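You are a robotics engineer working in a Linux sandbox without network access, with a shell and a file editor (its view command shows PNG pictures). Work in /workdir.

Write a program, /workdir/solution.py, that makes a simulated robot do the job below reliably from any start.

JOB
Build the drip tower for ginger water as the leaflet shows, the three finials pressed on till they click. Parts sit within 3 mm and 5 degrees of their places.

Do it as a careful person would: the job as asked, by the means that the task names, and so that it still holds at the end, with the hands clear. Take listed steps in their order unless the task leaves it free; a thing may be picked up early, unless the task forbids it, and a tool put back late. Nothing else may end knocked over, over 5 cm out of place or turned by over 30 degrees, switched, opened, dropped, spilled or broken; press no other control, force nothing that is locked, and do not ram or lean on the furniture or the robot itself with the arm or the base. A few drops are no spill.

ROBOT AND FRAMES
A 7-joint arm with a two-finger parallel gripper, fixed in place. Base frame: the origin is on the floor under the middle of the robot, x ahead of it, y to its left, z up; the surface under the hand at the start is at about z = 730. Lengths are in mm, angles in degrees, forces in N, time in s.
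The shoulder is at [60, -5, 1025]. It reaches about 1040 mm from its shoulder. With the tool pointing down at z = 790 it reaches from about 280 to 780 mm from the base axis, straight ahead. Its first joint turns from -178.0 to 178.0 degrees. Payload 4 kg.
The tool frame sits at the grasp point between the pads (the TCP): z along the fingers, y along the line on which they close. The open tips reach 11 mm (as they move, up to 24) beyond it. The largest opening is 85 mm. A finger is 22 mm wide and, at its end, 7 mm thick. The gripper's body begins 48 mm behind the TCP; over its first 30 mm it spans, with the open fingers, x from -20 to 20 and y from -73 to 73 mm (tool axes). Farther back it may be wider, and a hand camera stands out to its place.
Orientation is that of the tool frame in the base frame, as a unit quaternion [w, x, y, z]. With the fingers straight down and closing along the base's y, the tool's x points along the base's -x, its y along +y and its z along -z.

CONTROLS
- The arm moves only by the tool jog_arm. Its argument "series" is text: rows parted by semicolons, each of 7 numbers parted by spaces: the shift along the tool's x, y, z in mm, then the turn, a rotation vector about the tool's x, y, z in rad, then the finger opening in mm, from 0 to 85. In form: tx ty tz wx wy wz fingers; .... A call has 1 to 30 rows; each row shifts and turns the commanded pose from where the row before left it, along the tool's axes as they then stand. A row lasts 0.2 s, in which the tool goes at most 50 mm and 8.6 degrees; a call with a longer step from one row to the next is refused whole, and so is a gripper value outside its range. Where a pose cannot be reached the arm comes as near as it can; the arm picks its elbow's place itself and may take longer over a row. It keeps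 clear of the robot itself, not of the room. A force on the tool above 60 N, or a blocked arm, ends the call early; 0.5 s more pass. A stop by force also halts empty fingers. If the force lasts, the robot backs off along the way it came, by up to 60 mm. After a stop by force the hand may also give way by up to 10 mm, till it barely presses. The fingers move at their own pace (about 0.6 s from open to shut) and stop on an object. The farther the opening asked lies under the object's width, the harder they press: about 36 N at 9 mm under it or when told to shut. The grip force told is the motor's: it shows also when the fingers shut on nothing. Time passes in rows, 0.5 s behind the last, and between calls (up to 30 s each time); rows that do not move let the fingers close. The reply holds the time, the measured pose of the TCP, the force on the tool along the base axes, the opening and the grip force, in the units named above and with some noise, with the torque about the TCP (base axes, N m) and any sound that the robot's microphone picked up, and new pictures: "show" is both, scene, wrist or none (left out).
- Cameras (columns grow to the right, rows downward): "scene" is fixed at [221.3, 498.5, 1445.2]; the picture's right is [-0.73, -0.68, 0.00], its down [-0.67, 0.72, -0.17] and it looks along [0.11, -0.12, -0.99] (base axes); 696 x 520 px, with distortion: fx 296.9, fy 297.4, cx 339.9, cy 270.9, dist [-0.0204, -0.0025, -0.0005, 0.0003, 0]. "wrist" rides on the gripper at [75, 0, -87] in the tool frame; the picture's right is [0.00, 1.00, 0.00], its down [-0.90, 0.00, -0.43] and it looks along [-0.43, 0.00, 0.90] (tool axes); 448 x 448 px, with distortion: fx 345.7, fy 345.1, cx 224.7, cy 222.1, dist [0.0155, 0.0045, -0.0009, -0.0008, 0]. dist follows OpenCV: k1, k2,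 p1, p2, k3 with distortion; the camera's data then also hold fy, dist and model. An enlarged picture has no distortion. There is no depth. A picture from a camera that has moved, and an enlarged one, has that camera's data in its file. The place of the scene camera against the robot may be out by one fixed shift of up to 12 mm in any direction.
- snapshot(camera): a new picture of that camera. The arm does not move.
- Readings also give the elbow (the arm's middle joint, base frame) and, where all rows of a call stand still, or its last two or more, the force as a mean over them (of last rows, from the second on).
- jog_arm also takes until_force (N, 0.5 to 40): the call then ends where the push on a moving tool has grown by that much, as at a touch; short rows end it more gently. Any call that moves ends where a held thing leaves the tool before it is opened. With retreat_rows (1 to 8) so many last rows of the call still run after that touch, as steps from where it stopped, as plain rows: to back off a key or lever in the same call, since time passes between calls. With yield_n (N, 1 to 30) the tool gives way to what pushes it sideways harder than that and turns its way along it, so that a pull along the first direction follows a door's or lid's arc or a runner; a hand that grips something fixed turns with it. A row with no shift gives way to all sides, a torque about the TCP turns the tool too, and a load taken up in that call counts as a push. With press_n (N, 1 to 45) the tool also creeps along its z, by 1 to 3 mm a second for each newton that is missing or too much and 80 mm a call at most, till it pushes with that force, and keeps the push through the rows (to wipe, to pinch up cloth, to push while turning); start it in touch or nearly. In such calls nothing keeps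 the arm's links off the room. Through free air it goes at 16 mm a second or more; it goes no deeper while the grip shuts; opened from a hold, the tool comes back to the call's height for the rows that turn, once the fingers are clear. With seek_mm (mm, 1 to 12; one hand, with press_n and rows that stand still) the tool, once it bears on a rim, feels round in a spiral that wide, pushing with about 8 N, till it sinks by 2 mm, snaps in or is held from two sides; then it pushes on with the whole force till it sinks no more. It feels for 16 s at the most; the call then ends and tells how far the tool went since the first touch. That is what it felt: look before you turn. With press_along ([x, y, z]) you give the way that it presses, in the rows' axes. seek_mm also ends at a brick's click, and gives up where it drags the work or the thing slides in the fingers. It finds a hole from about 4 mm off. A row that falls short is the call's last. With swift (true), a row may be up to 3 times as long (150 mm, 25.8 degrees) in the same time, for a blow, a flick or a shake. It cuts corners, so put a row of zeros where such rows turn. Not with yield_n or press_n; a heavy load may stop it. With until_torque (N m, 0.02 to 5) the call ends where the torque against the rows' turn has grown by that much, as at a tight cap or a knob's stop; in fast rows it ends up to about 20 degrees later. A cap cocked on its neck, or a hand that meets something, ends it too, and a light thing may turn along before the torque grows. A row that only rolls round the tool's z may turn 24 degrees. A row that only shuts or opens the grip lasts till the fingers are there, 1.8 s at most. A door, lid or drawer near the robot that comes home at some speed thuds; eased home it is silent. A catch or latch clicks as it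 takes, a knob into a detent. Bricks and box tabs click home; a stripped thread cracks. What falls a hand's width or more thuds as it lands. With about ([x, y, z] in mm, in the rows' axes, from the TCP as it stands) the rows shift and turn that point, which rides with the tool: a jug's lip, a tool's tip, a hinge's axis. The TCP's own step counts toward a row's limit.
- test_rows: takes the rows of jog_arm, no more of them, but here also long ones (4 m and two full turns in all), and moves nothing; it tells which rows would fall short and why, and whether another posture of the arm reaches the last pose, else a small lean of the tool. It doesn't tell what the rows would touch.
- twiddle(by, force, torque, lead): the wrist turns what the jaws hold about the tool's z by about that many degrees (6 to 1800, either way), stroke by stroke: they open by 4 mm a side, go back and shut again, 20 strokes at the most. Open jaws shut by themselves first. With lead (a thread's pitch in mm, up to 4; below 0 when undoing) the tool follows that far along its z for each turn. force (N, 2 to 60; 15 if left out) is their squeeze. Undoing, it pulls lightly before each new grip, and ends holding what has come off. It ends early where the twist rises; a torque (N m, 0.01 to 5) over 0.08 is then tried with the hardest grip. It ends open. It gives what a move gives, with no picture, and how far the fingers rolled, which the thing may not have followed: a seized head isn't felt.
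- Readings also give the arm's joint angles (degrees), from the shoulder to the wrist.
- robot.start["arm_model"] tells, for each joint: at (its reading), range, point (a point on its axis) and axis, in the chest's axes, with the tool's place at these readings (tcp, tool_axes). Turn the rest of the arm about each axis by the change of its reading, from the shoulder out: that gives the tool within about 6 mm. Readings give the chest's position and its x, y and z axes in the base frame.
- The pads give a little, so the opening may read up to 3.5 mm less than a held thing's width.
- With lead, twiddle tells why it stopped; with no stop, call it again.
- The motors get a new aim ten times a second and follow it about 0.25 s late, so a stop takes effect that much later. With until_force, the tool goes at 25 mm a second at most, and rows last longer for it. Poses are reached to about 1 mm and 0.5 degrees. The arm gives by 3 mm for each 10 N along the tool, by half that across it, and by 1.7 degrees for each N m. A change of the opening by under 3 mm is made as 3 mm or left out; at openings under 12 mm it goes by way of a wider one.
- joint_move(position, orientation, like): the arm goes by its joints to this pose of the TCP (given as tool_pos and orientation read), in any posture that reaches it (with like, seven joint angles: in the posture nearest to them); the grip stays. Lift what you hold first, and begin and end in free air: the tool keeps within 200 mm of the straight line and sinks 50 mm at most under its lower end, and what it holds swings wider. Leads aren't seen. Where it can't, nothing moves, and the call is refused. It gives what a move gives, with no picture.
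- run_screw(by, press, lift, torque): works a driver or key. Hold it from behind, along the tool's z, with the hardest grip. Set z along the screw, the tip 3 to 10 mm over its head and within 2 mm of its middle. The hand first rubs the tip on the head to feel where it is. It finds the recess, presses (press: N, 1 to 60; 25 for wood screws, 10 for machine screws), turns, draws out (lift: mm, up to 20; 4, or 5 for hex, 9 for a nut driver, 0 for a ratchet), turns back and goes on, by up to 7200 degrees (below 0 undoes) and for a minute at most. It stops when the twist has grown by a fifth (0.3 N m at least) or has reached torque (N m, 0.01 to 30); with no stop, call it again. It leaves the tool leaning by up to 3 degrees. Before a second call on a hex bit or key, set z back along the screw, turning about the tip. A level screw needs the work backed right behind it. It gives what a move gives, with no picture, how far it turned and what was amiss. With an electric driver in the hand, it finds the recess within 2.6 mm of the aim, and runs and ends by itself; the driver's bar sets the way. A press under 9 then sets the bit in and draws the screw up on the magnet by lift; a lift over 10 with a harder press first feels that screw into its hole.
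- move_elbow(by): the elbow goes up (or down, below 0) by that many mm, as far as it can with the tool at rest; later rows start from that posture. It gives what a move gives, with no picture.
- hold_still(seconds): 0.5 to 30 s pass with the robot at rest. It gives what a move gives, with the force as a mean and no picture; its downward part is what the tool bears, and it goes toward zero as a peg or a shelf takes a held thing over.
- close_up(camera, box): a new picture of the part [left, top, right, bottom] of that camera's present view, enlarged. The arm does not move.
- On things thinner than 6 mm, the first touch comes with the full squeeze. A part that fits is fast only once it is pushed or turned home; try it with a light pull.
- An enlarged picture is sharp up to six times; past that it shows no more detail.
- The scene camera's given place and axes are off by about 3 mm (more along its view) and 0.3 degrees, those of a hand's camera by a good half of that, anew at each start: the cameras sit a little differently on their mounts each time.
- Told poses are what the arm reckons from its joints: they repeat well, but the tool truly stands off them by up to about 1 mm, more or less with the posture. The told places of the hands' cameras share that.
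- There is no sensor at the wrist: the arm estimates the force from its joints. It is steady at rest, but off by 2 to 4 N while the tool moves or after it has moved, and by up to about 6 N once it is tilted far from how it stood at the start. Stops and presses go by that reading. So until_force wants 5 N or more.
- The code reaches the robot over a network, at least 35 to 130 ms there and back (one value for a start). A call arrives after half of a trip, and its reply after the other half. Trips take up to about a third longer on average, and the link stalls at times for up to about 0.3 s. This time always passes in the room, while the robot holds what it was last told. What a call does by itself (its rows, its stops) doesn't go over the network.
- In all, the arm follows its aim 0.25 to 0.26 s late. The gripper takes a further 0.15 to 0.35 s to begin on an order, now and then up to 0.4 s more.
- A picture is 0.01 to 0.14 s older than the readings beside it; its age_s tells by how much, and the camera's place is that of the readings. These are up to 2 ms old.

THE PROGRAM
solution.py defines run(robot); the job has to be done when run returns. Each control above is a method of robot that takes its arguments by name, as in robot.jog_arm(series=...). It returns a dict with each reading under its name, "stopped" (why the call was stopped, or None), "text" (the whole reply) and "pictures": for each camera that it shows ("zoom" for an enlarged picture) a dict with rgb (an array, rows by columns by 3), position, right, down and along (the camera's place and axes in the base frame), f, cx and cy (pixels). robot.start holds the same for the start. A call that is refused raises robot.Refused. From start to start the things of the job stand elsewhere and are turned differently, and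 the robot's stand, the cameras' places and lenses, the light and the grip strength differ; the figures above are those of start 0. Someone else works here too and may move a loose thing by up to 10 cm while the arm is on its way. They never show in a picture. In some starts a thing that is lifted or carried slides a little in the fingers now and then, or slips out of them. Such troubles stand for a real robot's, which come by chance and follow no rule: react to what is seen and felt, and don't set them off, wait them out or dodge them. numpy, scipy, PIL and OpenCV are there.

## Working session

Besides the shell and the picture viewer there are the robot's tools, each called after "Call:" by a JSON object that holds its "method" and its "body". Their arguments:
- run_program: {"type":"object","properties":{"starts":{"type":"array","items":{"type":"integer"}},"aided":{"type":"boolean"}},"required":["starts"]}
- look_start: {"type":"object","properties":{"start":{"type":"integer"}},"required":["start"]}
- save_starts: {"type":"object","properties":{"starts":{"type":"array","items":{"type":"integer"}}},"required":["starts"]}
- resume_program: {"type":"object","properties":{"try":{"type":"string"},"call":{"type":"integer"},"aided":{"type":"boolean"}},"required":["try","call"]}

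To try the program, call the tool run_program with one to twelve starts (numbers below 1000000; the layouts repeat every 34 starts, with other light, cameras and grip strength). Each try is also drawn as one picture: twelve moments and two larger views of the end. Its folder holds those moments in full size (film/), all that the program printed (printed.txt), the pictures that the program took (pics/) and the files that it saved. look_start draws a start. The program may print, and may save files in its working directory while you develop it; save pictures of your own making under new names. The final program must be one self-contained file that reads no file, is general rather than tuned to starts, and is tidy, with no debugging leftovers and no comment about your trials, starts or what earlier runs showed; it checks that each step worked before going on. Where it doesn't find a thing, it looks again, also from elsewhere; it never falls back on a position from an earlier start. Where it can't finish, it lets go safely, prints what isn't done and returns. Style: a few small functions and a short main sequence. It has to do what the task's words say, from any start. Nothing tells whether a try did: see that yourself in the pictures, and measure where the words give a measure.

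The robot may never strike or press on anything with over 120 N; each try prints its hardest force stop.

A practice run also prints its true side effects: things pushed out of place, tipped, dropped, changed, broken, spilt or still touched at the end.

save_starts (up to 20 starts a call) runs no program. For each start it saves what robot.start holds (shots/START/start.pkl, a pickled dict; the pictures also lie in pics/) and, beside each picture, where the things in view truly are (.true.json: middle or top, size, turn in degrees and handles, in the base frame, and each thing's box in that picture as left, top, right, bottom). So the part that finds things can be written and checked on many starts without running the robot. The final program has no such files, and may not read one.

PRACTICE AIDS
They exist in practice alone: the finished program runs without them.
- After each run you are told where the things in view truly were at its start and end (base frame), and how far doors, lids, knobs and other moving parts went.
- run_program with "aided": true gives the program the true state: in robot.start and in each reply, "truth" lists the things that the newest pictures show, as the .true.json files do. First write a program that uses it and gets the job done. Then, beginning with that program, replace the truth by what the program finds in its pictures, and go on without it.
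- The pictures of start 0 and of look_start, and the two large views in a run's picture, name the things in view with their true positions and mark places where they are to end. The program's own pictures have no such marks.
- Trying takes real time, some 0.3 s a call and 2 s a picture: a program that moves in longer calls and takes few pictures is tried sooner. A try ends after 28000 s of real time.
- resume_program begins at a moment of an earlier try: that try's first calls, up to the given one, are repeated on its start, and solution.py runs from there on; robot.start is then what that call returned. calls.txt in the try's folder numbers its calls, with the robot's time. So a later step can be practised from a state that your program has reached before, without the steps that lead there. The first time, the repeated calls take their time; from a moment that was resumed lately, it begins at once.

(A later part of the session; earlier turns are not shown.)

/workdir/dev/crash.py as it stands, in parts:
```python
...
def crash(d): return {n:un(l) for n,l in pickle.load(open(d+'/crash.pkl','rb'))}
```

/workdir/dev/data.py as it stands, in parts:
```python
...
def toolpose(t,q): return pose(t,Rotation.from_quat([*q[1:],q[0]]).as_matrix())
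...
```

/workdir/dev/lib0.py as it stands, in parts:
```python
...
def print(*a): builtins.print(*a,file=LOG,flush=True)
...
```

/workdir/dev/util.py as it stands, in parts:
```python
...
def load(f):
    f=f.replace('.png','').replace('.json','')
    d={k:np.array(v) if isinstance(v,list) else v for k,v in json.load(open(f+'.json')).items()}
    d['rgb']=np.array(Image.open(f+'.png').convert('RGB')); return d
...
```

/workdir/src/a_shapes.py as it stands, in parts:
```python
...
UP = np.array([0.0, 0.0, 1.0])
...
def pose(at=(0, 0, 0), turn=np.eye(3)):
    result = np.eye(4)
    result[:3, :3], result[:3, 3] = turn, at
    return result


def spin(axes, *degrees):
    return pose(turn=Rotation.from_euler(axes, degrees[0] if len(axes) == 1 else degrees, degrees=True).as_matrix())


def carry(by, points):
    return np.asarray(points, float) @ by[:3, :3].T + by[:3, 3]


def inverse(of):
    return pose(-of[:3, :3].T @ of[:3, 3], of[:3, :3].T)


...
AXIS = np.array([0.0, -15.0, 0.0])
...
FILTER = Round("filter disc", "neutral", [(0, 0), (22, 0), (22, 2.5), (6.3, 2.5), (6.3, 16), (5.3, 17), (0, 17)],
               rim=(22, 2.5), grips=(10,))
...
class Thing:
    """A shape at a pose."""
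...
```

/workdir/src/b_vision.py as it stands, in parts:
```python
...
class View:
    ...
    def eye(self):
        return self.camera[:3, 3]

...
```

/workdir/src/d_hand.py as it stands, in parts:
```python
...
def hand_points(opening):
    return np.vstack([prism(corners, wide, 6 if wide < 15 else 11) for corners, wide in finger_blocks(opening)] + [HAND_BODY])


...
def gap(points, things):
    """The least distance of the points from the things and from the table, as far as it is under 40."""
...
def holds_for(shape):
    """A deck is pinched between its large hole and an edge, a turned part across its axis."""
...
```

```bash
cd /workdir && cat src/e_arm.py src/f_bench.py src/g_build.py src/h_dev.py
```

```text
# ---------------------------------------------------------------- moving the arm

class Arm:
    """The robot, with the pose it was last sent to (aim) and the pose it reads (at)."""

    def __init__(self, robot):
        self.robot, self.opening = robot, 85
        self.note(robot.start)
        self.aim = self.at

    def note(self, reply):
        self.reply = reply
        self.at = pose(reply["tool_pos"], Rotation.from_quat(np.roll(reply["orientation"], -1)).as_matrix())

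    def send(self, rows, **options):
        series = ";".join(" ".join(f"{value:.5f}" for value in (*row, self.opening)) for row in rows)
        self.note(self.robot.jog_arm(series=series, **options))

    def jog(self, way, step=35, **options):
        """Moves through the poses in straight lines; returns whether it came to the end."""
        rows = []
        for goal in way:
            change = inverse(self.aim) @ goal
            turn = Rotation.from_matrix(change[:3, :3]).as_rotvec()
            count = int(max(np.linalg.norm(change[:3, 3]) / step, np.linalg.norm(turn) / 0.13)) + 1
            rows += [np.r_[Rotation.from_rotvec(-turn * row / count).apply(change[:3, 3]), turn] / count for row in range(count)]
            self.aim = goal
        for first in range(0, len(rows), 30):
            self.send(rows[first:first + 30], **options)
            if self.reply["stopped"]:
                break
        arrived = not self.reply["stopped"] and np.linalg.norm(self.at[:3, 3] - self.aim[:3, 3]) < 6
        if not arrived:
            self.aim = self.at
        return arrived

    def settle(self, tool):
        """Takes up the elbow-up posture at a pose in free air; returns whether it could."""
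        try:
            self.note(self.robot.joint_move(position=tool[:3, 3].tolist(), like=joints_for(tool).tolist(),
                                            orientation=np.roll(Rotation.from_matrix(tool[:3, :3]).as_quat(), 1).tolist()))
        except self.robot.Refused:
            return False
        self.aim = self.at if self.reply["stopped"] else tool
        return not self.reply["stopped"]

    def fingers(self, opening):
        """Sets the opening and returns the width that the fingers come to."""
        self.opening = opening
        self.send(np.zeros((1, 6)))
        return self.reply["width"]

    def heard(self, sound):
        return sound in self.reply["text"].lower()


# ---------------------------------------------------------------- keeping track of the table

SEARCH_ORDER = [((BASE, DECK, RACK), standing_guesses),
                ([shape for shape in STOCK if isinstance(shape, Round) and shape.colour != "glass"], standing_guesses),
                ((TANK, CARAFE), standing_guesses),
                (list(STOCK), lying_guesses)]
POSSIBLE, LIKELY, SURE = 0.2, 0.3, 0.5  # likenesses


def facing(point, lean, roll, distance):
    """The tool pointing at a point from a distance, leaning away from the shoulder and rolled about its own axis."""
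    return pose(point) @ spin("ZYZ", bearing(point - SHOULDER) + 180, 180 + lean, roll) @ pose(-distance * UP)


class Held(Thing):
    """A part between the pads, with its pose in the tool's frame; seen is that pose as the camera measures it."""

    def __init__(self, part, tool, hold, width):
        super().__init__(part.shape, inverse(tool) @ part.pose)
        self.pose[1, 3] = inverse(hold.tool)[1, 3] if slant(part.pose) < 15 and part.shape is not DECK else self.pose[1, 3]
        self.origin, self.hold, self.width, self.seen = part, hold, width, self.pose


class Bench:
    """The arm with its camera, and the things known to be on the table."""

    def __init__(self, robot):
        self.robot, self.arm = robot, Arm(robot)
        self.tint, self.correction, self.table = None, None, None
        self.loose, self.tower, self.held = [], [], None
        first = self.view((robot.start["pictures"]["wrist"], []))
        self.lens, self.mount, self.frame = first.lens, inverse(self.arm.at) @ first.told, np.array(first.free.shape[::-1])

    @property
    def things(self):
        return self.tower + self.loose

    def others(self, part):
        return [thing for thing in self.things if thing is not part]

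    def shot(self, point=None, span=None):
        """A picture from the hand, enlarged round a point if one is given, with the corners of the fingers."""
        if point is None:
            picture = self.robot.snapshot(camera="wrist")["pictures"]["wrist"]
        else:
            seen = self.lens @ carry(inverse(self.arm.at @ self.mount), point)
            half = int(np.clip(span * self.lens[0, 0] / seen[2], self.frame.min() / 10, self.frame.min() / 2 - 1))
            middle = np.clip(seen[:2] / seen[2], half, self.frame - half - 1).astype(int)
            picture = self.robot.close_up(camera="wrist", box=np.r_[middle - half, middle + half].tolist())["pictures"]["zoom"]
        blocks = [prism(corners, wide, 100) for corners, wide in finger_blocks(self.arm.reply["width"])]
        return picture, [carry(self.arm.at, np.vstack([points + 1.5 * way for way in np.r_[np.eye(3), -np.eye(3)]])) for points in blocks]

    def view(self, shot):
        return View(shot[0], self.tint, np.eye(4) if self.correction is None else self.correction, shot[1])

    def look(self, point=None, span=None):
        view = self.view(self.shot(point, span))
        log("    drift", (view.told @ inverse(self.mount))[:3, 3] - self.arm.at[:3, 3], "aim", (view.told @ inverse(self.mount))[:3, 3] - self.arm.aim[:3, 3]) if self.held else 0  # DEV
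        self.arm.at = view.told @ inverse(self.mount)
        return view

    def riding(self):
        """Points all over the hand and what it holds, in the tool's frame."""
        points = hand_points(round(self.arm.reply["width"]))
        return points if self.held is None else np.vstack([points, carry(self.held.pose, self.held.shape.hull())])

    def move(self, way, **options):
        arrived = self.arm.jog(way, **options)
        log("  move", arrived, self.arm.at[:3, 3], self.arm.reply["stopped"], self.arm.reply["contact_force"], self.arm.reply["width"], self.arm.reply["time"]) if not arrived else 0  # DEV
        if self.held is not None and (self.arm.reply["width"] < self.held.width - 5 or "left the tool" in str(self.arm.reply["stopped"])):
            name, self.held = self.held.shape.name, None
            raise Lost(f"the {name} slipped out of the fingers")
        return arrived

    def travel(self, goal):
        up, across, down = way_between(self.arm.aim, goal, self.riding(), self.things)
        arrived = self.move(up[1:] + across[1:])

        if not (self.arm.settle(down[0]) or arrived) or not self.move(down[1:]):
            raise Trouble("the arm was held up on its way")

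    def can_stand(self, tool):
        return clearance([tool], self.riding(), self.things) > 25

    def inspect(self, point, span, angles):
        """Enlarged pictures of a point from several (lean, roll) of the tool."""
        views = []
        for lean, roll in angles:
            tools = (facing(point, lean + more, roll, distance) for more in (0, 10, 20, 30) for distance in (190, 260, 330))
            tool = next((tool for tool in tools if tool[2, 3] > TABLE + 200 and self.can_stand(tool)), None)
            if tool is not None:
                self.travel(tool)
                views.append(self.look(point, span))
        return views

    def overview(self, offset):
        """Pictures of the whole table from two arcs above it."""
        shots = []
        for radius, bearings in ((420, np.linspace(78, -50, 7)), (660, np.linspace(-52, 76, 8))):
            for angle in bearings + offset:
                spot = SHOULDER * [1, 1, 0] + carry(spin("z", angle), [radius, 0, 0])
                tools = (facing(spot + height * UP, 20, 0, 0) for height in (1070, 1130, 1190))
                tool = next(filter(self.can_stand, tools), None)
                if tool is not None:
                    self.travel(tool) if self.things or not self.arm.settle(tool) else None
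                    shots.append(self.shot())
        return shots

    def calibrate(self, base):
        """Finds how the camera really sits on the hand, from how the base seems to shift as the hand turns round it."""
        views = self.inspect(base.middle, 105, ((5, -120), (5, 0), (5, 120), (20, 60), (20, -60)))
        seen = []
        for view in views:
            fit = base.moved(slide([view], [base], 10)[0])
            move, support = refine([view], [fit], [5, 5, 5, 1, 1, 2])
            seen += [(view.told, carry(inverse(view.told) @ move @ fit.pose, BASE.hull()))] * int(support > 0.35)
        if len(seen) < 4:
            raise Lost("the base is not where it was")

        def parts(guess):
            return twist(guess[:6] * [2, 2, 2, 0.003, 0.003, 0.003]), base.pose @ pose([*guess[6:8], 0]) @ spin("z", guess[8])

        def misfit(guess):
            correction, place = parts(guess)
            errors = [carry(told @ correction, points) - carry(place, BASE.hull()) for told, points in seen]
            return np.r_[np.ravel(errors) / (0.3 * np.sqrt(len(errors[0]))), guess[:6]]

        fit = least_squares(misfit, np.zeros(9))
        log("calibrate", fit.x * [2, 2, 2, .3, .3, .3, 1, 1, 1], "cost %.1f" % fit.cost, len(seen))  # DEV
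        self.correction, base.pose = parts(fit.x)

    def candidates(self, views, chart, shape, guesser):
        guesses = (entry for entry in guesser(chart, shape, self.things)
                   if cv2.pointPolygonTest(self.table, np.float32(entry[0][0].middle[:2]), True) > -10
                   and not any(overlap(entry[0][0], thing) for thing in self.things))
        count = 12 if shape in (PALE_POST, DARK_POST) and guesser is standing_guesses else STOCK[shape] + 3
        return [best_fit(views, *entry, self.things) for entry in islice(guesses, count)]

    def missing(self, shape):
        return STOCK[shape] - sum(thing.shape is shape for thing in self.things)

    def find(self, views, chart, shapes, guesser):
        """Adds the missing things of these shapes; where the pictures leave doubt, it looks closer first."""
        fits = [fit for shape in shapes if self.missing(shape) for fit in self.candidates(views, chart, shape, guesser)]
        for score, thing in likeliest(fits, self.things, POSSIBLE, spare=1):
            sure = [other for rating, other in likeliest(fits, self.things, SURE) if other.shape is thing.shape]
            if score < SURE and len(sure) < self.missing(thing.shape) and isinstance(thing.shape, Round):
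                close = self.inspect(thing.middle, thing.shape.reach + 20, ((15, -70), (15, 70)))
                fits = [best_fit(close, [fit[1]], 8, self.things) if np.linalg.norm(fit[1].middle - thing.middle) < 25 else fit
                        for fit in fits]
                log("  inspected", thing.shape.name, "%.2f" % score, thing.middle, [(t.shape.name, round(s, 2)) for s, t in fits if np.linalg.norm(t.middle - thing.middle) < 25])  # DEV
        log("found", *("%s %.2f %s t%.0f|" % (t.shape.name, s, t.pose[:3, 3].round(), slant(t.pose)) for s, t in likeliest(fits, self.things, LIKELY)))  # DEV
        self.loose += [thing for _, thing in likeliest(fits, self.things, LIKELY)]

    def survey(self, offset=0):
        """Looks over the whole table and finds anew all that is not in the tower."""
        shots = self.overview(offset)
        self.tint = table_chroma([picture for picture, _ in shots])
        views = [self.view(shot) for shot in shots]
        coarse = Chart(views, (600, 150), 800, 4.0)
        self.table, self.loose = coarse.table_outline(), [coarse.leaflet()]
        if not self.tower:
            self.find(views, coarse, [BASE], standing_guesses)
            if self.missing(BASE):
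                raise Lost("the base is not to be seen")
            self.calibrate(self.loose[-1])
            self.tower, views = [self.loose.pop()], [self.view(shot) for shot in shots]
        fine = Chart(views, (600, 150), 700)
        for shapes, guesser in SEARCH_ORDER:
            self.find(views, coarse if BASE in shapes and guesser is standing_guesses else fine, shapes, guesser)


# ---------------------------------------------------------------- picking up

PICK_RISE, PLACE_RISE, HOVER = 100, 70, 25
BETWEEN_PADS = [3, 0.3, 3, 0.3, 4, 0.3]  # how a part may shift and turn along the tool's axes


def plan_transfer(bench, parts, seat, avoid):
    """The easiest way to bring one of the parts to the seat: the part, the hold, and the tool's poses at both ends."""
    best = np.inf, None
    for hold in holds_for(seat.shape):
        place_cost, place = best_tool(hold, seat, bench.things, PLACE_RISE) if hold.cost < best[0] else (np.inf, None)
        for part in parts:
            if hold.cost + place_cost < best[0]:
                cost, pick = best_tool(hold, part, bench.others(part), PICK_RISE, avoid)
                best = min(best, (hold.cost + place_cost + cost, (part, hold, pick, place)), key=lambda entry: entry[0])
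    log("plan cost %.1f" % best[0], best[1] and ("slant %.0f %.0f w %d" % (180 - slant(best[1][2]), 180 - slant(best[1][3]), best[1][1].width), best[1][1].tool[:3, 3]))  # DEV
    return best[1]


def sight(bench, part):
    """Looks at a part at rest and corrects its pose; returns the move that this took."""
    views, others = [bench.look(part.middle, part.shape.reach + 15)], bench.others(part)
    shift = slide(views, [part], 8, others)[0]
    move, support = refine(views, [part.moved(shift)], freedom_of(part), others)
    log("  sight %.2f" % support, carry(move @ shift, part.middle) - part.middle, "t%.1f" % slant(move @ part.pose))  # DEV
    if support < LIKELY:
        raise Lost(f"the {part.shape.name} is not where it was", part)
    part.pose = move @ shift @ part.pose
    return move @ shift


def seen_in_hand(bench, guess):
    """The pose in the tool's frame at which the held part shows, and how well."""
    views = [bench.look(carry(bench.arm.at, guess.middle), guess.shape.reach + 15)]
    at = bench.arm.at
    move, support = refine(views, [guess.moved(at)], BETWEEN_PADS, axes=at[:3, :3])
    if support < 0.45:
        turned = [guess.moved(at @ spin("y", pitch)) for pitch in range(-40, 41, 5)]
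        shift, _, part = max(((*slide(views, [part], 20, axes=at[:3, ::2].T[:2]), part) for part in turned), key=lambda entry: entry[1])
        again = refine(views, [part.moved(shift)], BETWEEN_PADS, axes=at[:3, :3])
        if again[1] > support + 0.05:
            return inverse(at) @ again[0] @ shift @ part.pose, again[1]
    return inverse(at) @ move @ at @ guess.pose, support


def check_hold(bench):
    """Follows any slide of the part between the pads since it was last seen there."""
    held = bench.held
    seen, support = seen_in_hand(bench, Thing(held.shape, held.seen))
    change = seen @ inverse(held.seen)
    log("  hold %.2f" % support, carry(change, held.middle) - held.middle, np.degrees(Rotation.from_matrix(change[:3, :3]).as_rotvec()), "foot", carry(change, held.pose[:3, 3]) - held.pose[:3, 3])  # DEV
    if support < LIKELY:
        raise Trouble(f"the {held.shape.name} cannot be made out between the fingers")
    hull = carry(held.pose, held.shape.hull())
    if np.linalg.norm(carry(change, hull) - hull, axis=1).max() > 1.2:
        log("  SLID")  # DEV
        held.pose, held.seen = change @ held.pose, seen


def pick_up(bench, part, hold, tool):
    arm = bench.arm
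    arm.fingers(hold.opening)
    bench.travel(shifted(tool, PICK_RISE * UP))
    above = carry(part.pose, part.shape.hull())[:, 2].max() + 10 - carry(tool, hand_points(hold.opening))[:, 2].min()
    for rise in (above, 0):
        tool = sight(bench, part) @ tool
        if not bench.move([shifted(tool, (arm.aim[2, 3] - tool[2, 3]) * UP), shifted(tool, rise * UP)], step=5, until_force=9):
            raise Lost(f"the fingers met something by the {part.shape.name}", part)
    if np.linalg.norm(carry(sight(bench, part), tool[:3, 3]) - tool[:3, 3]) > 4:
        raise Lost(f"the {part.shape.name} shifted between the fingers", part)
    width = arm.fingers(0)
    log("  width", width, hold.width, arm.at[:3, 3] - tool[:3, 3])  # DEV
    if abs(width - hold.width) > 4:
        raise Lost(f"the fingers did not close on the {part.shape.name}", part)
    bench.loose.remove(part)
    bench.held = Held(part, arm.at, hold, width)
    bench.held.seen, support = seen_in_hand(bench, bench.held)
    d = bench.held.seen @ inverse(bench.held.pose); log("  base %.2f" % support, carry(d, bench.held.middle) - bench.held.middle, np.degrees(Rotation.from_matrix(d[:3, :3]).as_rotvec()))  # DEV
    bench.move([shifted(arm.aim, 20 * UP)], step=7)
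    bench.move([shifted(tool, PICK_RISE * UP)], step=20)


# ---------------------------------------------------------------- setting down

def check_tower(bench, point, span):
    """Measures where the tower stands, by its edges round a point."""
    views = [bench.look(point, span)]
    held = [bench.held.moved(bench.arm.at)] if bench.held else []
    move, support = refine(views, bench.tower, [2, 2, 0.01, 0.01, 0.01, 0.3], held + bench.loose)
    log("  tower %.2f" % support, carry(move, point) - point, "%.2f" % bearing(move[:, 0]))  # DEV
    if support < POSSIBLE:
        raise Lost("the tower is not where it was", bench.tower[0])
    for thing in bench.tower:
        thing.pose = move @ thing.pose


def lower(bench, target, depth):
    """Lowers the held part gently to a pose; returns how far above it the part came to rest."""
    arm, goal = bench.arm, target @ inverse(bench.held.pose)
    bench.move([shifted(goal, (depth + HOVER) * UP)], step=10)
    if bench.move([shifted(goal, (depth + 3) * UP)], step=5, until_force=9):
        log("  over", arm.at[:3, 3] - goal[:3, 3], arm.reply["contact_force"])  # DEV
        bench.move([shifted(goal, -1.5 * UP)], step=2.5, until_force=12)
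    log("  in", arm.at[:3, 3] - goal[:3, 3], arm.reply["contact_force"], arm.reply["stopped"], arm.heard("click"))  # DEV
    return arm.at[2, 3] - goal[2, 3]


def press_home(bench):
    """Pushes down harder and harder till there is a click."""
    arm = bench.arm
    for _ in range(10):
        bench.move([shifted(arm.aim, -2 * UP)], step=1)
        log("  press", arm.at[:3, 3] - arm.aim[:3, 3], arm.at[2, 3], arm.reply["contact_force"], arm.reply["text"][-150:].replace("\n", "|") if arm.heard("click") else "")  # DEV
        if arm.heard("click") or arm.reply["contact_force"][2] > 45:
            break
    bench.move([shifted(arm.aim, (arm.at[2, 3] - arm.aim[2, 3]) * UP)], step=3)


def let_go(bench):
    opening, bench.held = bench.held.hold.opening, None
    bench.arm.fingers(opening)
    bench.move([shifted(bench.arm.aim, PLACE_RISE * UP)], step=10)


def set_down(bench, tool, depth):
    held, base = bench.held, bench.tower[0]
    place = inverse(base.pose) @ tool @ inverse(held.hold.tool)
    bench.travel(shifted(tool, (depth + HOVER) * UP))
    check_hold(bench)
    if held.shape is not DECK:
        check_tower(bench, (base.pose @ place)[:3, 3] + depth * UP, 55)
    lower(bench, base.pose @ place, depth)
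    if held.shape is FINIAL:
        press_home(bench)
    let_go(bench)
    part = Thing(held.shape, base.pose @ place)
    bench.tower.append(part)
    view = bench.look(part.middle, part.shape.reach + 25)
    move, support = refine([view], [part], [2, 2, 2, 2, 2, 1], bench.things)
    log("  placed %.2f" % support, carry(move, part.middle) - part.middle, "t%.1f" % slant(move))  # DEV


def run(robot):
    bench = Bench(robot)
    bench.arm.jog([shifted(bench.arm.at, max(0, 1070 - bench.arm.at[2, 3]) * UP)])
    bench.survey()
    for shape, place, depth in STEPS:
        log("==", shape.name, bench.arm.reply["time"])  # DEV
        for attempt in range(3):
            try:
                seat = Thing(shape, bench.tower[0].pose @ pose(place))
                part, hold, pick, tool = plan_transfer(bench, [thing for thing in bench.loose if thing.shape is shape], seat, ())
                pick_up(bench, part, hold, pick)
                set_down(bench, tool, depth)
                break
            except Lost as trouble:
                log("TROUBLE", trouble.args[0])  # DEV
                bench.move([shifted(bench.arm.aim, 100 * UP)], step=10)
                bench.survey()
run0 = run  # DEV
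def run(robot):  # DEV
    import pickle, sys  # DEV
    try: run0(robot)  # DEV
    except Exception:  # DEV
        tb, out = sys.exc_info()[2], []  # DEV
        while tb:  # DEV
            out.append((tb.tb_frame.f_code.co_name, {k: flat(v) for k, v in tb.tb_frame.f_locals.items() if flat(v) is not None})); tb = tb.tb_next  # DEV
        pickle.dump(out, open("crash.pkl", "wb")); raise  # DEV
def flat(v):  # DEV
    if isinstance(v, Thing): return ("T", v.shape.name, v.pose)  # DEV
    if isinstance(v, Bench): return dict(tower=flat(v.tower), loose=flat(v.loose), aim=v.arm.aim, held=flat(v.held))  # DEV
    if isinstance(v, (list, tuple)): return [flat(x) for x in v]  # DEV
    return v if isinstance(v, (np.ndarray, int, float, str)) else None  # DEV
```

```bash
cd /workdir && cat runs/017_start5/log.txt; ls runs/017_start5 dev; cat dev/data.py dev/crash.py dev/t7.py dev/util.py
```

```text
found base 0.65 [535. 330. 730.] t0|
calibrate [ 0.3  0.3 -3.6 -0.   0.1 -0.1 -1.3 -0.1  0. ] cost 4.6 5
found deck 0.83 [417. 546. 743.] t0| deck 0.78 [272. 714. 741.] t7| rack 0.73 [258. 476. 730.] t0|
found lid 0.76 [766. 174. 730.] t0| pale post 0.69 [175. 514. 750.] t0| finial 0.69 [512. 184. 730.] t0| pale post 0.69 [210. 478. 750.] t0| ring 0.69 [671. 249. 730.] t0| finial 0.68 [469. 206. 730.] t0| dark post 0.68 [289. 484. 742.] t0| finial 0.66 [652. 182. 730.] t0| dark post 0.65 [220. 557. 742.] t0| valve 0.65 [338. 448. 736.] t0| filter disc 0.64 [683. -51. 730.] t0| ginger basket 0.64 [714.  96. 730.] t0| dark post 0.64 [255. 520. 742.] t0| pale post 0.62 [244. 441. 750.] t0| lemon peel basket 0.62 [762. 337. 730.] t0| funnel 0.62 [282. 395. 736.] t0| cumin basket 0.57 [802. -47. 730.] t0|
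  inspected carafe 0.45 [380.1 267.6 761. ] [('tank', np.float64(0.26)), ('carafe', np.float64(0.65))]
  inspected tank 0.37 [603.  119.6 767. ] [('tank', np.float64(0.48)), ('carafe', np.float64(0.35))]
found carafe 0.65 [380. 267. 730.] t0| tank 0.48 [602. 119. 730.] t0|
found
== carafe 121.9
plan cost 0.0 ('slant 0 0 w 58', array([-0. ,  0. , 47.4]))
  sight 0.61 [ 0.1 -0.4  0. ] t0.0
  sight 0.56 [-0.5 -0.3  0. ] t0.0
  sight 0.50 [-0.  -0.2  0. ] t0.0
  width 55.6 58 [ 0.2 -0.2  0.4]
    drift [-1.3 -0.1 -0.3] aim [-1.1 -0.3  0.2]
  base 0.66 [ 2.   0.2 -1.6] [-0.1  0.1 -0. ]
    drift [-1.4  0.1 -0.4] aim [-1.2  0.3 -0.9]
  hold 0.64 [-0.1  0.   0.1] [ 0. -0.  0.] foot [-0.2  0.   0.1]
    drift [-0. -0.  0.] aim [-1.2  0.3 -0.9]
  tower 0.55 [-0.1 -0.4  0. ] -0.18
  over [0.4 0.9 7.1] [0.6, -0.2, 0.6]
  in [0.2 0.6 0.1] [-0.9, 0.0, 2.4] None False
  placed 0.59 [-0.4 -0.1 -0.4] t2.0
== pale post 161.6
plan cost 0.0 ('slant 0 0 w 18', array([-0. ,  0. , 93.9]))
  sight 0.79 [-0.  -0.7  0. ] t0.0
  sight 0.79 [ 0.1 -0.1  0. ] t0.0
  sight 0.80 [ 0.  -0.8  0. ] t0.0
  width 17.6 18 [-0.   0.   0.3]
    drift [-0.9 -0.3 -0. ] aim [-0.9 -0.3  0.2]
  base 0.78 [ 1.1  0.1 -0.4] [-0.5  0.3  0. ]
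    drift [-1.7 -0.2 -0.6] aim [-1.6 -0.6 -0.8]
  hold 0.76 [-0. -0. -0.] [ 0.1  0.  -0. ] foot [ 0.  -0.2 -0. ]
    drift [-0.  -0.1  0.1] aim [-1.7 -0.7 -0.7]
  tower 0.58 [-0.5 -0.3 -0. ] 0.05
  over [ 0.4 -0.3 16.6] [1.0, -2.2, -0.8]
  in [0.  0.5 0.1] [1.5, 0.8, 1.9] None False
  placed 0.81 [-0.   1.  -0.2] t0.3
== pale post 206.6
plan cost 0.0 ('slant 0 0 w 18', array([-0. ,  0. , 93.9]))
  sight 0.80 [ 0.1 -0.7  0. ] t0.0
  sight 0.80 [-0.2 -0.2 -0. ] t0.0
  sight 0.82 [ 0.  -0.8  0. ] t0.0
  width 17.6 18 [0.2 0.1 0.2]
    drift [-0.8 -0.6 -0.4] aim [-0.7 -0.5 -0.2]
  base 0.78 [ 1.   0.1 -0.6] [-0.4  0.4  0. ]
    drift [-1.9  0.1 -0.5] aim [-2.2 -0.1 -0.7]
  hold 0.72 [-0.  -0.1  0. ] [ 0.1 -0.  -0. ] foot [-0.  -0.2  0. ]
    drift [-0.   0.   0.1] aim [-2.2 -0.1 -0.6]
  tower 0.72 [ 0.2  0.5 -0. ] 0.04
  over [ 0.5  0.4 16.6] [0.1, -0.3, -1.2]
  in [ 0.6  0.5 -0.2] [0.0, -0.1, 1.9] None False
  placed 0.78 [0.3 0.2 1. ] t0.1
== pale post 248.1
plan cost 0.0 ('slant 0 0 w 18', array([-0. ,  0. , 93.9]))
  sight 0.77 [-0.4 -0.5 -0. ] t0.0
  sight 0.75 [-0.2 -0.3  0. ] t0.0
  sight 0.72 [-0.2 -0.5  0. ] t0.0
  width 18.0 18 [-0.1 -0.3  0.4]
    drift [-1.5 -0.2 -0.2] aim [-1.5 -0.5  0.1]
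  base 0.73 [ 1.7  0.1 -1. ] [-0.4  0.2 -0. ]
    drift [-1.8  0.  -0.6] aim [-1.6 -0.1 -0.1]
  hold 0.77 [-0.4 -0.   0.6] [ 0.1  0.2 -0. ] foot [-0.2 -0.1  0.6]
    drift [ 0.1 -0.   0. ] aim [-1.5 -0.1 -0.1]
  tower 0.63 [-0.1  0.2 -0. ] 0.01
  over [ 0.3  0.1 16.3] [0.5, -0.4, 1.2]
  in [0.8 0.4 0.2] [0.7, -1.3, 4.3] None False
  placed 0.79 [0.2 0.3 0.2] t0.2
== deck 287.5
plan cost 2.2 ('slant 0 0 w 60', array([-0. , 29.1, 20.5]))
  sight 0.79 [-0.  -0.7 -1. ] t0.4
  sight 0.81 [ 0.2 -0.   0.5] t0.5
  sight 0.83 [ 0.2 -0.3  0.3] t0.5
  width 59.2 60 [-0.2  0.9  0.5]
    drift [-0.3 -0.3 -0.4] aim [-0.5  0.6  0.1]
  base 0.80 [ 1.2  0.1 -0.4] [-0.2  0.1  0.7]
    drift [-1.4  0.8 -0.5] aim [-0.9  0.7  0.3]
  hold 0.77 [ 0.1 -0.1  0.1] [ 0.  -0.3  0.2] foot [ 0.1 -0.1  0.1]
  over [-0.1 -0.3 27.2] [0.9, 0.7, -1.2]
  in [0.5 0.5 1.4] [-0.5, -0.9, 3.8] None False
  placed 0.69 [-0.   0.   0.2] t0.1
== funnel 332.6
plan cost 0.0 ('slant 0 0 w 54', array([-0. ,  0. , 55.3]))
  sight 0.49 [-0.4 -1.1  0. ] t0.0
  sight 0.47 [-0.4 -0.5  0. ] t0.0
  sight 0.43 [-0.4  0.9 -0. ] t0.0
  width 53.6 54 [0.2 0.1 0.2]
    drift [-1.4 -0.4 -0.4] aim [-1.2 -0.3 -0.2]
  base 0.67 [ 2.9  0.1 -2.9] [-0.1 -0.   0. ]
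    drift [-1.5 -0.3 -0.4] aim [-1.2 -0.1 -0.4]
  hold 0.75 [-0.1 -0.   0. ] [ 0.1 -0.2 -0. ] foot [-0.2 -0.1  0. ]
    drift [-0.1 -0.   0.2] aim [-1.3 -0.1 -0.2]
  tower 0.48 [ 0.1 -0.5  0. ] -0.36
  over [-0.1  0.3 30.5] [-0.2, -0.8, -0.9]
  in [ 0.2  0.4 -0.2] [0.8, -0.9, 1.4] None False
  placed 0.75 [ 0.  -1.3  3.6] t0.2
== filter disc 372.3
plan cost inf None
dev:
col.py
corr0.pkl
corr1.pkl
corr16.pkl
corr19.pkl
corr26.pkl
corr28.pkl
crash.py
data.py
e1.py
e2.py
e3.py
e4.py
e5.py
e6.py
lib0.py
log.txt
mont.py
t1.py
t2.py
t3.py
t4.py
t5.py
t6.py
t7.py
util.py

runs/017_start5:
calls.txt
crash.pkl
film
film.png
log.txt
pics
printed.txt
solution.py
import sys,pickle,glob,time
sys.path.insert(0,'/workdir/dev')
for f in sorted(glob.glob('/workdir/src/*.py')): exec(compile(open(f).read(),f,'exec'))
from PIL import Image
from util import hcat
def toolpose(t,q): return pose(t,Rotation.from_quat([*q[1:],q[0]]).as_matrix())
def dataset(s,corr=np.eye(4),run='011'):
    I=pickle.load(open(f'/workdir/runs/{run}_start{s}/idx.pkl','rb'));T=pickle.load(open(f'/workdir/runs/{run}_start{s}/truth.pkl','rb'))
    tint=table_chroma([i[1] for i in I if i[0]=='survey'])
    V=[]
    for tag,p,t,q,w in I:
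        v=View(p,tint,corr,[carry(toolpose(t,q),b) for b in finger_blocks(w)]); v.tag=tag; v.tool=toolpose(t,q); V.append(v)
    return V,T
def draw(v,things,k=1,others=(),crop=None,size=None):
    im=cv2.resize((v.rgb*(0.5+0.5*v.free[...,None])).clip(0,255).astype('u1'),None,fx=k,fy=k,interpolation=cv2.INTER_CUBIC)
    for t in things:
        P,_=outline(v,[t],others)
        for x,y in (v.project(P)+.5)*k-.5: 
            if 0<=x<im.shape[1]-1 and 0<=y<im.shape[0]-1: im[int(y+.5),int(x+.5)]=(255,0,0) if t.shape.colour not in('magenta','wood') else (0,255,0)
    im=Image.fromarray(im)
    if crop:
        c=v.project(things[0].middle)*k; h=crop/v.pixel_size(things[0].middle)*k; im=im.crop([int(a) for a in (c[0]-h,c[1]-h,c[0]+h,c[1]+h)])
    if size: im=im.resize((size,size),Image.LANCZOS)
    return im
from data import *
np.set_printoptions(precision=1,suppress=True,linewidth=170)
SH={s.name:s for s in [*STOCK,LEAFLET]}
def un(v):
    if isinstance(v,tuple) and v and isinstance(v[0],str) and v[0]=='T': return Thing(SH[v[1]],v[2])
    if isinstance(v,list): return [un(x) for x in v]
    if isinstance(v,dict): return {k:un(x) for k,x in v.items()}
    return v
def crash(d): return {n:un(l) for n,l in pickle.load(open(d+'/crash.pkl','rb'))}
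from crash import *
C=crash(sorted(glob.glob('../runs/*_start5'))[-1])['way_between']
print(joints_for(C['start']),joints_for(C['goal']),C['start'],C['goal'],[w[0] for w in C['ways']])
for t in C['things']: print(t.shape.name,clearance(C['up']+C['down'],C['points'],[t]),clearance(C['across'],C['points'],[t]),end='|')
import json,glob,numpy as np,cv2
from PIL import Image,ImageDraw
def load(f):
    f=f.replace('.png','').replace('.json','')
    d={k:np.array(v) if isinstance(v,list) else v for k,v in json.load(open(f+'.json')).items()}
    d['rgb']=np.array(Image.open(f+'.png').convert('RGB')); return d
def proj(p,X):
    d=np.asarray(X,float)-p['position']
    z=d@p['along'];x=d@p['right']/z;y=d@p['down']/z
    if 'dist' in p:
        k1,k2,p1,p2,k3=p['dist'];r=x*x+y*y;f=1+k1*r+k2*r*r+k3*r**3
        x,y=x*f+2*p1*x*y+p2*(r+2*x*x),y*f+p1*(r+2*y*y)+2*p2*x*y
    return np.stack([x*p['f']+p['cx'],y*p.get('fy',p['f'])+p['cy']],-1)
def plane(p,O,u,v,ur,vr,s,grid=10,gain=1.0):
    i,j=np.meshgrid(np.arange(int((ur[1]-ur[0])*s)),np.arange(int((vr[1]-vr[0])*s)))
    X=np.array(O)+(ur[0]+i/s)[...,None]*u+(vr[1]-j/s)[...,None]*v
    im=cv2.remap(p['rgb'],proj(p,X).astype('f4'),None,cv2.INTER_CUBIC)
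    im=Image.fromarray((255*(im/255.)**(1/gain)).astype('u1')); D=ImageDraw.Draw(im,'RGBA')
    for a in range(int(np.ceil(ur[0]/grid))*grid,int(ur[1]),grid):
        D.line([(a-ur[0])*s,0,(a-ur[0])*s,im.height],fill=(255,255,255,60)); D.text(((a-ur[0])*s+2,0),str(a),fill='red')
    for a in range(int(np.ceil(vr[0]/grid))*grid,int(vr[1]),grid):
        D.line([0,(vr[1]-a)*s,im.width,(vr[1]-a)*s],fill=(255,255,255,60)); D.text((0,(vr[1]-a)*s-10),str(a),fill='red')
    return im
def side(p,O,ur,vr,s,**k):
    d=np.array(O)-p['position']; u=np.array([d[1],-d[0],0]); u/=np.linalg.norm(u)
    return plane(p,O,u,np.array([0,0,1.]),ur,vr,s,**k)
def hcat(ims,out,W=1800):
    x=y=h=0;pos=[]
    for i in ims:
        if x+i.width>W: x=0;y+=h;h=0
        pos.append((x,y));x+=i.width+4;h=max(h,i.height+4)
    m=Image.new('RGB',(max(p[0]+i.width for p,i in zip(pos,ims)),y+h))
    for p,i in zip(pos,ims): m.paste(i,p)
    m.save(out)
```

View /workdir/start0/pics/000_scene.png

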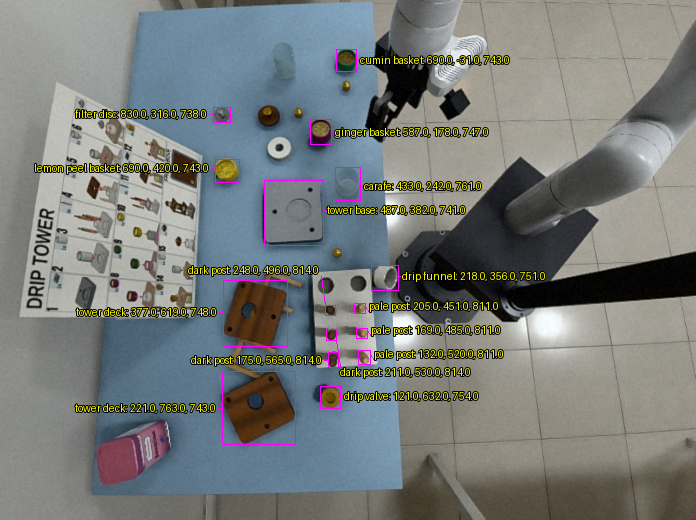

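```bash
cd /workdir/dev && cat > t8.py <<'E'
from data import *
np.set_printoptions(precision=2,suppress=True,linewidth=170)
for s in (0,1,16):
    I=pickle.load(open(f'/workdir/runs/011_start{s}/idx.pkl','rb'))
    st=pickle.load(open(f'/workdir/shots/{s}/start.pkl','rb'))
    def rel(p,t,q):
        axes = Rotation.from_matrix(np.c_[p["right"], p["down"], p["along"]]).as_matrix()
        m=inverse(toolpose(t,q))@pose(p['position'],axes)
        return np.r_[m[:3,3],Rotation.from_matrix(m[:3,:3]).as_euler('zyx',degrees=True)]
    print(s,'start',rel(st['pictures']['wrist'],st['tool_pos'],st['orientation']),st['orientation'],st['tool_pos'],st['pictures']['wrist']['position'])
    for tag,p,t,q,w in I[::4]: print(tag,rel(p,t,q),'dist' in p, q)
E
python3 t8.py; head -c 1500 ../runs/017_start5/calls.txt
```

```text
0 start [ 73.9   -0.5  -86.7   89.93 -25.54  -0.04] [0.0, 0.0, 1.0, 0.0] [381.8, 178.5, 989.2] [ 307.9  178.  1075.9]
survey [ 75.35   1.31 -86.86  90.02 -25.46   0.04] True [-0.119, 0.818, 0.531, 0.187]
survey [ 75.56  -1.08 -86.36  89.9  -25.49  -0.07] True [0.055, 0.942, -0.253, 0.214]
survey [ 75.95   0.26 -86.6   90.05 -25.44   0.05] True [0.017, 0.973, -0.068, 0.219]
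survey [ 75.21   1.45 -87.17  89.97 -25.45   0.07] True [-0.134, 0.77, 0.598, 0.174]
base [ 76.04  -0.42 -86.64  89.96 -25.41  -0.08] False [-0.136, 0.972, -0.156, 0.11]
tower deck [ 75.16   0.76 -87.1   89.99 -25.54  -0.02] False [-0.112, 0.765, 0.619, 0.135]
carafe [ 76.33   0.85 -87.18  90.05 -25.5   -0.07] False [0.002, 0.96, 0.282, -0.002]
1 start [ 74.82  -0.62 -87.25  90.   -25.4   -0.08] [0.001, 0.001, 1.0, -0.001] [498.5, -217.5, 1000.3] [ 423.5 -217.8 1087.4]
survey [ 74.34   1.1  -87.18  90.09 -25.48   0.18] True [-0.119, 0.819, 0.53, 0.186]
survey [ 75.31   0.09 -86.52  89.9  -25.51  -0.08] True [0.091, 0.884, -0.412, 0.199]
survey [ 74.57   0.52 -86.57  90.07 -25.56   0.12] True [-0.065, 0.933, 0.284, 0.212]
base [ 74.82   1.13 -86.93  90.05 -25.52   0.11] False [-0.008, 0.973, 0.228, 0.042]
pale post [ 74.63   0.91 -87.06  89.99 -25.5    0.11] False [-0.004, 0.884, 0.467, -0.001]
ginger basket [ 74.48   0.53 -86.24  90.1  -25.54   0.11] False [0.0, 0.984, 0.181, -0.003]
filter disc [ 75.41   0.55 -86.91  90.02 -25.51   0.01] False [-0.001, 0.999, -0.033, 0.0]
16 start [ 74.2    0.5  -86.8   90.05 -25.52  -0.  ] [0.0, 0.0, 1.0, 0.0] [524.6, -141.7, 1014.4] [ 450.4 -141.2 1101.2]
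survey [ 75.71   1.36 -86.69  90.12 -25.39   0.07] True [-0.118, 0.819, 0.531, 0.184]
survey [ 74.96  -1.55 -87.2   89.98 -25.34  -0.06] True [0.094, 0.883, -0.413, 0.2]
survey [ 75.74   0.25 -86.6   90.12 -25.55  -0.01] True [-0.063, 0.933, 0.284, 0.212]
base [ 76.21   0.11 -86.91  90.07 -25.43   0.09] False [-0.008, 0.976, 0.212, 0.042]
pale post [ 75.8    0.53 -86.89  90.   -25.54  -0.  ] False [0.001, 0.824, 0.566, 0.0]
ginger basket [ 75.99  -0.29 -87.03  90.09 -25.39   0.06] False [-0.003, 0.998, 0.058, -0.003]
filter disc [ 75.52  -0.84 -86.86  90.09 -25.45   0.01] False [-0.001, 0.997, -0.082, -0.001]
1 1.2 s jog_arm
2 9.5 s joint_move
3 9.6 s snapshot
4 11.2 s joint_move
5 11.3 s snapshot
6 13.1 s joint_move
7 13.2 s snapshot
8 15.1 s joint_move
9 15.2 s snapshot
10 17.5 s joint_move
11 17.6 s snapshot
12 20.4 s joint_move
13 20.5 s snapshot
14 22.3 s joint_move
15 22.4 s snapshot
16 25.3 s joint_move
17 25.4 s snapshot
18 27.1 s joint_move
19 27.2 s snapshot
20 29.0 s joint_move
21 29.1 s snapshot
22 30.9 s joint_move
23 31.0 s snapshot
24 32.6 s joint_move
25 32.7 s snapshot
26 34.4 s joint_move
27 34.5 s snapshot
28 36.9 s joint_move
29 37.0 s snapshot
30 38.6 s joint_move
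31 38.7 s snapshot
32 47.1 s jog_arm
33 48.8 s joint_move
34 48.9 s close_up
35 54.3 s jog_arm
36 56.4 s joint_move
37 56.5 s close_up
38 61.4 s jog_arm
39 63.6 s joint_move
40 63.7 s close_up
41 66.6 s jog_arm
42 68.1 s joint_move
43 68.2 s close_up
44 72.8 s jog_arm
45 74.8 s joint_move
46 74.9 s close_up
47 98.3 s jog_arm
48 99.4 s joint_move
49 99.5 s close_up
50 104.9 s jog_arm
51 106.5 s joint_move
52 106.6 s close_up
53 112.6 s jog_arm
54 114.1 s joint_move
55 114.2 s close_up
56 119.6 s jog_arm
57 121.9 s joint_move
58 122.0 s close_up
59 123.7 s jog_arm
60 129.7 s jog_arm
61 131.7 s joint_move
62 132.5 s jog_arm
63 132.6 s close_up
64 135.9 s jog_arm
65 136.1 s close_up
66 138.8 s jog_arm
67 138.9 s close_up
68 140.7 s jog_arm
69 140.8 s close_up
70 142.2 s jog_arm
71 144.4 s jog_arm
72 147.0 s jog_arm
73 148.1 s joint_move
74 149.5 s jog_arm
75 149.6 s close_up
76 149.7 s close_up
77 154.2 
```

```bash
cd /workdir/dev && cat > t8.py <<'E'
from data import *
np.set_printoptions(precision=2,suppress=True,linewidth=170)
for s in (0,1,16,19,26,28):
    I=pickle.load(open(f'/workdir/runs/011_start{s}/idx.pkl','rb'))
    st=pickle.load(open(f'/workdir/shots/{s}/start.pkl','rb'))
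    I=[('start',st['pictures']['wrist'],st['tool_pos'],st['orientation'],85)]+I
    A=[];b=[]
    for tag,p,t,q,w in I:
        T=toolpose(t,q)
        A.append(np.c_[T[:3,:3],np.eye(3)]); b.append(np.array(p['position'])-t)
    A=np.vstack(A);b=np.concatenate(b)
    x=np.linalg.lstsq(A,b,rcond=None)[0]; r=(A@x-b).reshape(-1,3)
    x0=np.linalg.lstsq(A[:,:3],b,rcond=None)[0]; r0=(A[:,:3]@x0-b).reshape(-1,3)
    print(s,len(I),x,'res',r.std(0),'start',r[0],'| rigid',x0,r0.std(0))
T=pickle.load(open(f'/workdir/runs/011_start0/truth.pkl','rb')); print(T[:3] if isinstance(T,list) else T)
E
python3 t8.py
```

```text
0 29 [ 75.07  -0.03 -87.45   1.13  -0.05  -0.55] res [0.19 0.25 0.27] start [-0.03  0.42  0.21] | rigid [ 75.42   0.39 -86.71] [0.33 0.5  0.29]
1 27 [ 74.93   0.06 -87.2    0.26  -0.72  -0.41] res [0.27 0.2  0.77] start [ 0.15 -0.04 -0.46] | rigid [ 74.78   0.56 -86.83] [0.4  0.33 0.77]
16 27 [ 74.97   0.01 -87.1    0.86   0.48  -0.16] res [0.24 0.28 0.25] start [ 0.09 -0.    0.15] | rigid [ 75.53   0.03 -86.76] [0.39 0.46 0.24]
19 27 [ 75.11  -0.02 -87.21   1.09  -0.65  -0.37] res [0.2  0.2  0.18] start [-0.07 -0.05 -0.16] | rigid [ 75.4    0.7  -86.66] [0.43 0.5  0.22]
26 27 [ 74.97   0.03 -86.86  -0.32   0.7    0.03] res [0.23 0.35 0.35] start [ 0.11 -0.07 -0.11] | rigid [ 75.02  -0.44 -86.9 ] [0.34 0.44 0.35]
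28 27 [ 75.09   0.06 -87.05   0.38   1.03  -0.29] res [0.19 0.2  0.37] start [-0.28  0.19 -0.09] | rigid [ 75.51  -0.4  -86.64] [0.49 0.35 0.37]
[{'name': 'tower base', 'centre': [487.0, 382.0, 741.0], 'size': [156.0, 140.0, 22.0], 'yaw': -44.0, 'tilt': 0, 'foot_top_z': [730.0, 752.0]}, {'name': 'pale post', 'centre': [132.0, 520.0, 811.0], 'size': [18.0, 18.0, 123.0], 'yaw': -43.0, 'tilt': 0, 'foot_top_z': [750.0, 873.0]}, {'name': 'dark post', 'centre': [175.0, 565.0, 814.0], 'size': [18.0, 18.0, 144.0], 'yaw': -43.0, 'tilt': 0, 'foot_top_z': [742.0, 886.0]}]
```

```bash
cd /workdir/dev && cat > t8.py <<'E'
from data import *
np.set_printoptions(precision=3,suppress=True,linewidth=170)
for s in (0,1,16,19,26,28):
    I=pickle.load(open(f'/workdir/runs/011_start{s}/idx.pkl','rb'))
    st=pickle.load(open(f'/workdir/shots/{s}/start.pkl','rb'))
    I=[('start',st['pictures']['wrist'],st['tool_pos'],st['orientation'],85)]+I
    M=Rotation.from_euler('zyx',[90,-25.5,0],degrees=True).as_matrix()
    A=[];b=[]
    for tag,p,t,q,w in I:
        T=toolpose(t,q)[:3,:3]
        axes = Rotation.from_matrix(np.c_[p["right"], p["down"], p["along"]]).as_matrix()
        A.append(np.c_[T,np.eye(3)]); b.append(Rotation.from_matrix(axes@(T@M).T).as_rotvec(degrees=True))
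    A=np.vstack(A);b=np.concatenate(b)
    x=np.linalg.lstsq(A,b,rcond=None)[0]; r=(A@x-b).reshape(-1,3)
    x0=np.linalg.lstsq(A[:,:3],b,rcond=None)[0]; r0=(A[:,:3]@x0-b).reshape(-1,3)
    print(s,x,'res',r.std(0),'| rigid',x0,r0.std(0))
print({k:v for k,v in I[3][1].items() if k!='rgb'})
print({k:v for k,v in st.items() if k not in('pictures','arm_model','text')})
E
python3 t8.py; grep -n "tool_pos" e6.py | head
```

```text
0 [-0.015  0.027  0.079 -0.029 -0.025  0.089] res [0.045 0.052 0.045] | rigid [-0.013  0.03  -0.013] [0.046 0.056 0.046]
1 [0.    0.022 0.073 0.011 0.086 0.048] res [0.064 0.067 0.044] | rigid [ 0.04  -0.027  0.039] [0.072 0.074 0.043]
16 [-0.006  0.053  0.057 -0.007 -0.002 -0.006] res [0.051 0.065 0.053] | rigid [-0.011  0.052  0.061] [0.052 0.066 0.053]
19 [ 0.014 -0.006 -0.04  -0.031  0.002 -0.092] res [0.042 0.044 0.046] | rigid [-0.026 -0.017  0.038] [0.046 0.048 0.047]
26 [-0.002 -0.001  0.004 -0.026  0.089 -0.048] res [0.065 0.049 0.051] | rigid [-0.001 -0.057  0.052] [0.072 0.059 0.052]
28 [-0.001  0.    -0.03  -0.03   0.042 -0.004] res [0.039 0.063 0.045] | rigid [-0.006 -0.032 -0.03 ] [0.04  0.067 0.046]
{'position': array([ 409.4,  133.5, 1180.6]), 'right': array([ 0.31 , -0.951,  0.001]), 'down': array([-0.951, -0.31 , -0.003]), 'along': array([ 0.003, -0.   , -1.   ]), 'f': 345.7, 'cx': 224.7, 'cy': 222.1, 'fy': 345.1, 'dist': array([ 0.015,  0.004, -0.001, -0.001,  0.   ]), 'model': 'radial', 'age_s': 0.047}
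{'stopped': None, 'time': 0.0, 'tool_pos': [431.9, 137.5, 1030.7], 'orientation': [0.001, 0.0, 1.0, 0.0], 'contact_force': [0.0, 0.0, 0.0], 'ft_torque': [0.0, 0.0, 0.0], 'width': 85.1, 'gripper_force': 0.0, 'joint angles': [-18.0, 20.6, -52.6, 93.0, 16.8, 74.8, 142.7], 'elbow': [194.0, -52.1, 1421.0], 'chest position': [-0.3, -0.1, 1024.8], 'chest axes': [[1.0, 0.0002, 0.0], [-0.0002, 1.0, 0.0], [0.0, 0.0, 1.0]]}
5:    def keep(tag,r): IDX.append((tag,{k:v for k,v in list(r['pictures'].values())[0].items()},a.last['tool_pos'],a.last['orientation'],a.last['width']))
```

```bash
cd /workdir/dev && cat > t7.py <<'E'
from crash import *
C=crash('../runs/017_start5')
print(C.keys()); B=C['run']['bench'] if 'bench' in C['run'] else C['run0']['bench']
things=B['tower']+B['loose']
seat=Thing(FILTER,B['tower'][0].pose@pose(AXIS+123*UP))
for hold in holds_for(FILTER)[:5]:
    tool=seat.pose@spin('z',0)@hold.tool
    print(hold.width,hold.opening,hold.cost,[(t.shape.name,round(gap(carry(tool,hand_points(hold.opening)),[t]),1)) for t in B['tower']+[seat]])
print([(t.shape.name,t.pose[:3,3]) for t in B['tower']],seat.pose[:3,3])
E
python3 t7.py
```

```text
dict_keys(['run'])
13 17 0.0 [('base', 40), ('carafe', 40), ('pale post', np.float64(35.3)), ('pale post', np.float64(38.6)), ('pale post', np.float64(38.6)), ('deck', np.float64(14.0)), ('funnel', np.float64(-1.5)), ('filter disc', np.float64(2.2))]
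13 17 0.1322314049586777 [('base', 40), ('carafe', 40), ('pale post', np.float64(35.3)), ('pale post', np.float64(38.2)), ('pale post', np.float64(37.8)), ('deck', np.float64(12.6)), ('funnel', np.float64(-2.0)), ('filter disc', np.float64(2.2))]
13 17 0.3322314049586777 [('base', 40), ('carafe', 40), ('pale post', np.float64(35.3)), ('pale post', np.float64(37.8)), ('pale post', np.float64(38.2)), ('deck', np.float64(12.6)), ('funnel', np.float64(-2.0)), ('filter disc', np.float64(2.2))]
13 17 0.5289256198347108 [('base', 40), ('carafe', 40), ('pale post', np.float64(35.3)), ('pale post', np.float64(38.1)), ('pale post', np.float64(37.4)), ('deck', np.float64(11.2)), ('funnel', np.float64(-1.8)), ('filter disc', np.float64(2.2))]
13 17 0.7289256198347107 [('base', 40), ('carafe', 40), ('pale post', np.float64(35.3)), ('pale post', np.float64(37.4)), ('pale post', np.float64(38.1)), ('deck', np.float64(11.2)), ('funnel', np.float64(-1.8)), ('filter disc', np.float64(2.2))]
[('base', array([534.9, 328.7, 730. ])), ('carafe', array([546.4, 338.4, 748. ])), ('pale post', array([500.5, 299.7, 738. ])), ('pale post', array([602.8, 318.1, 738. ])), ('pale post', array([535.7, 397.4, 738. ])), ('deck', array([534.9, 328.7, 837. ])), ('funnel', array([546.4, 338.4, 821. ]))] [546.4 338.4 853. ]
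```

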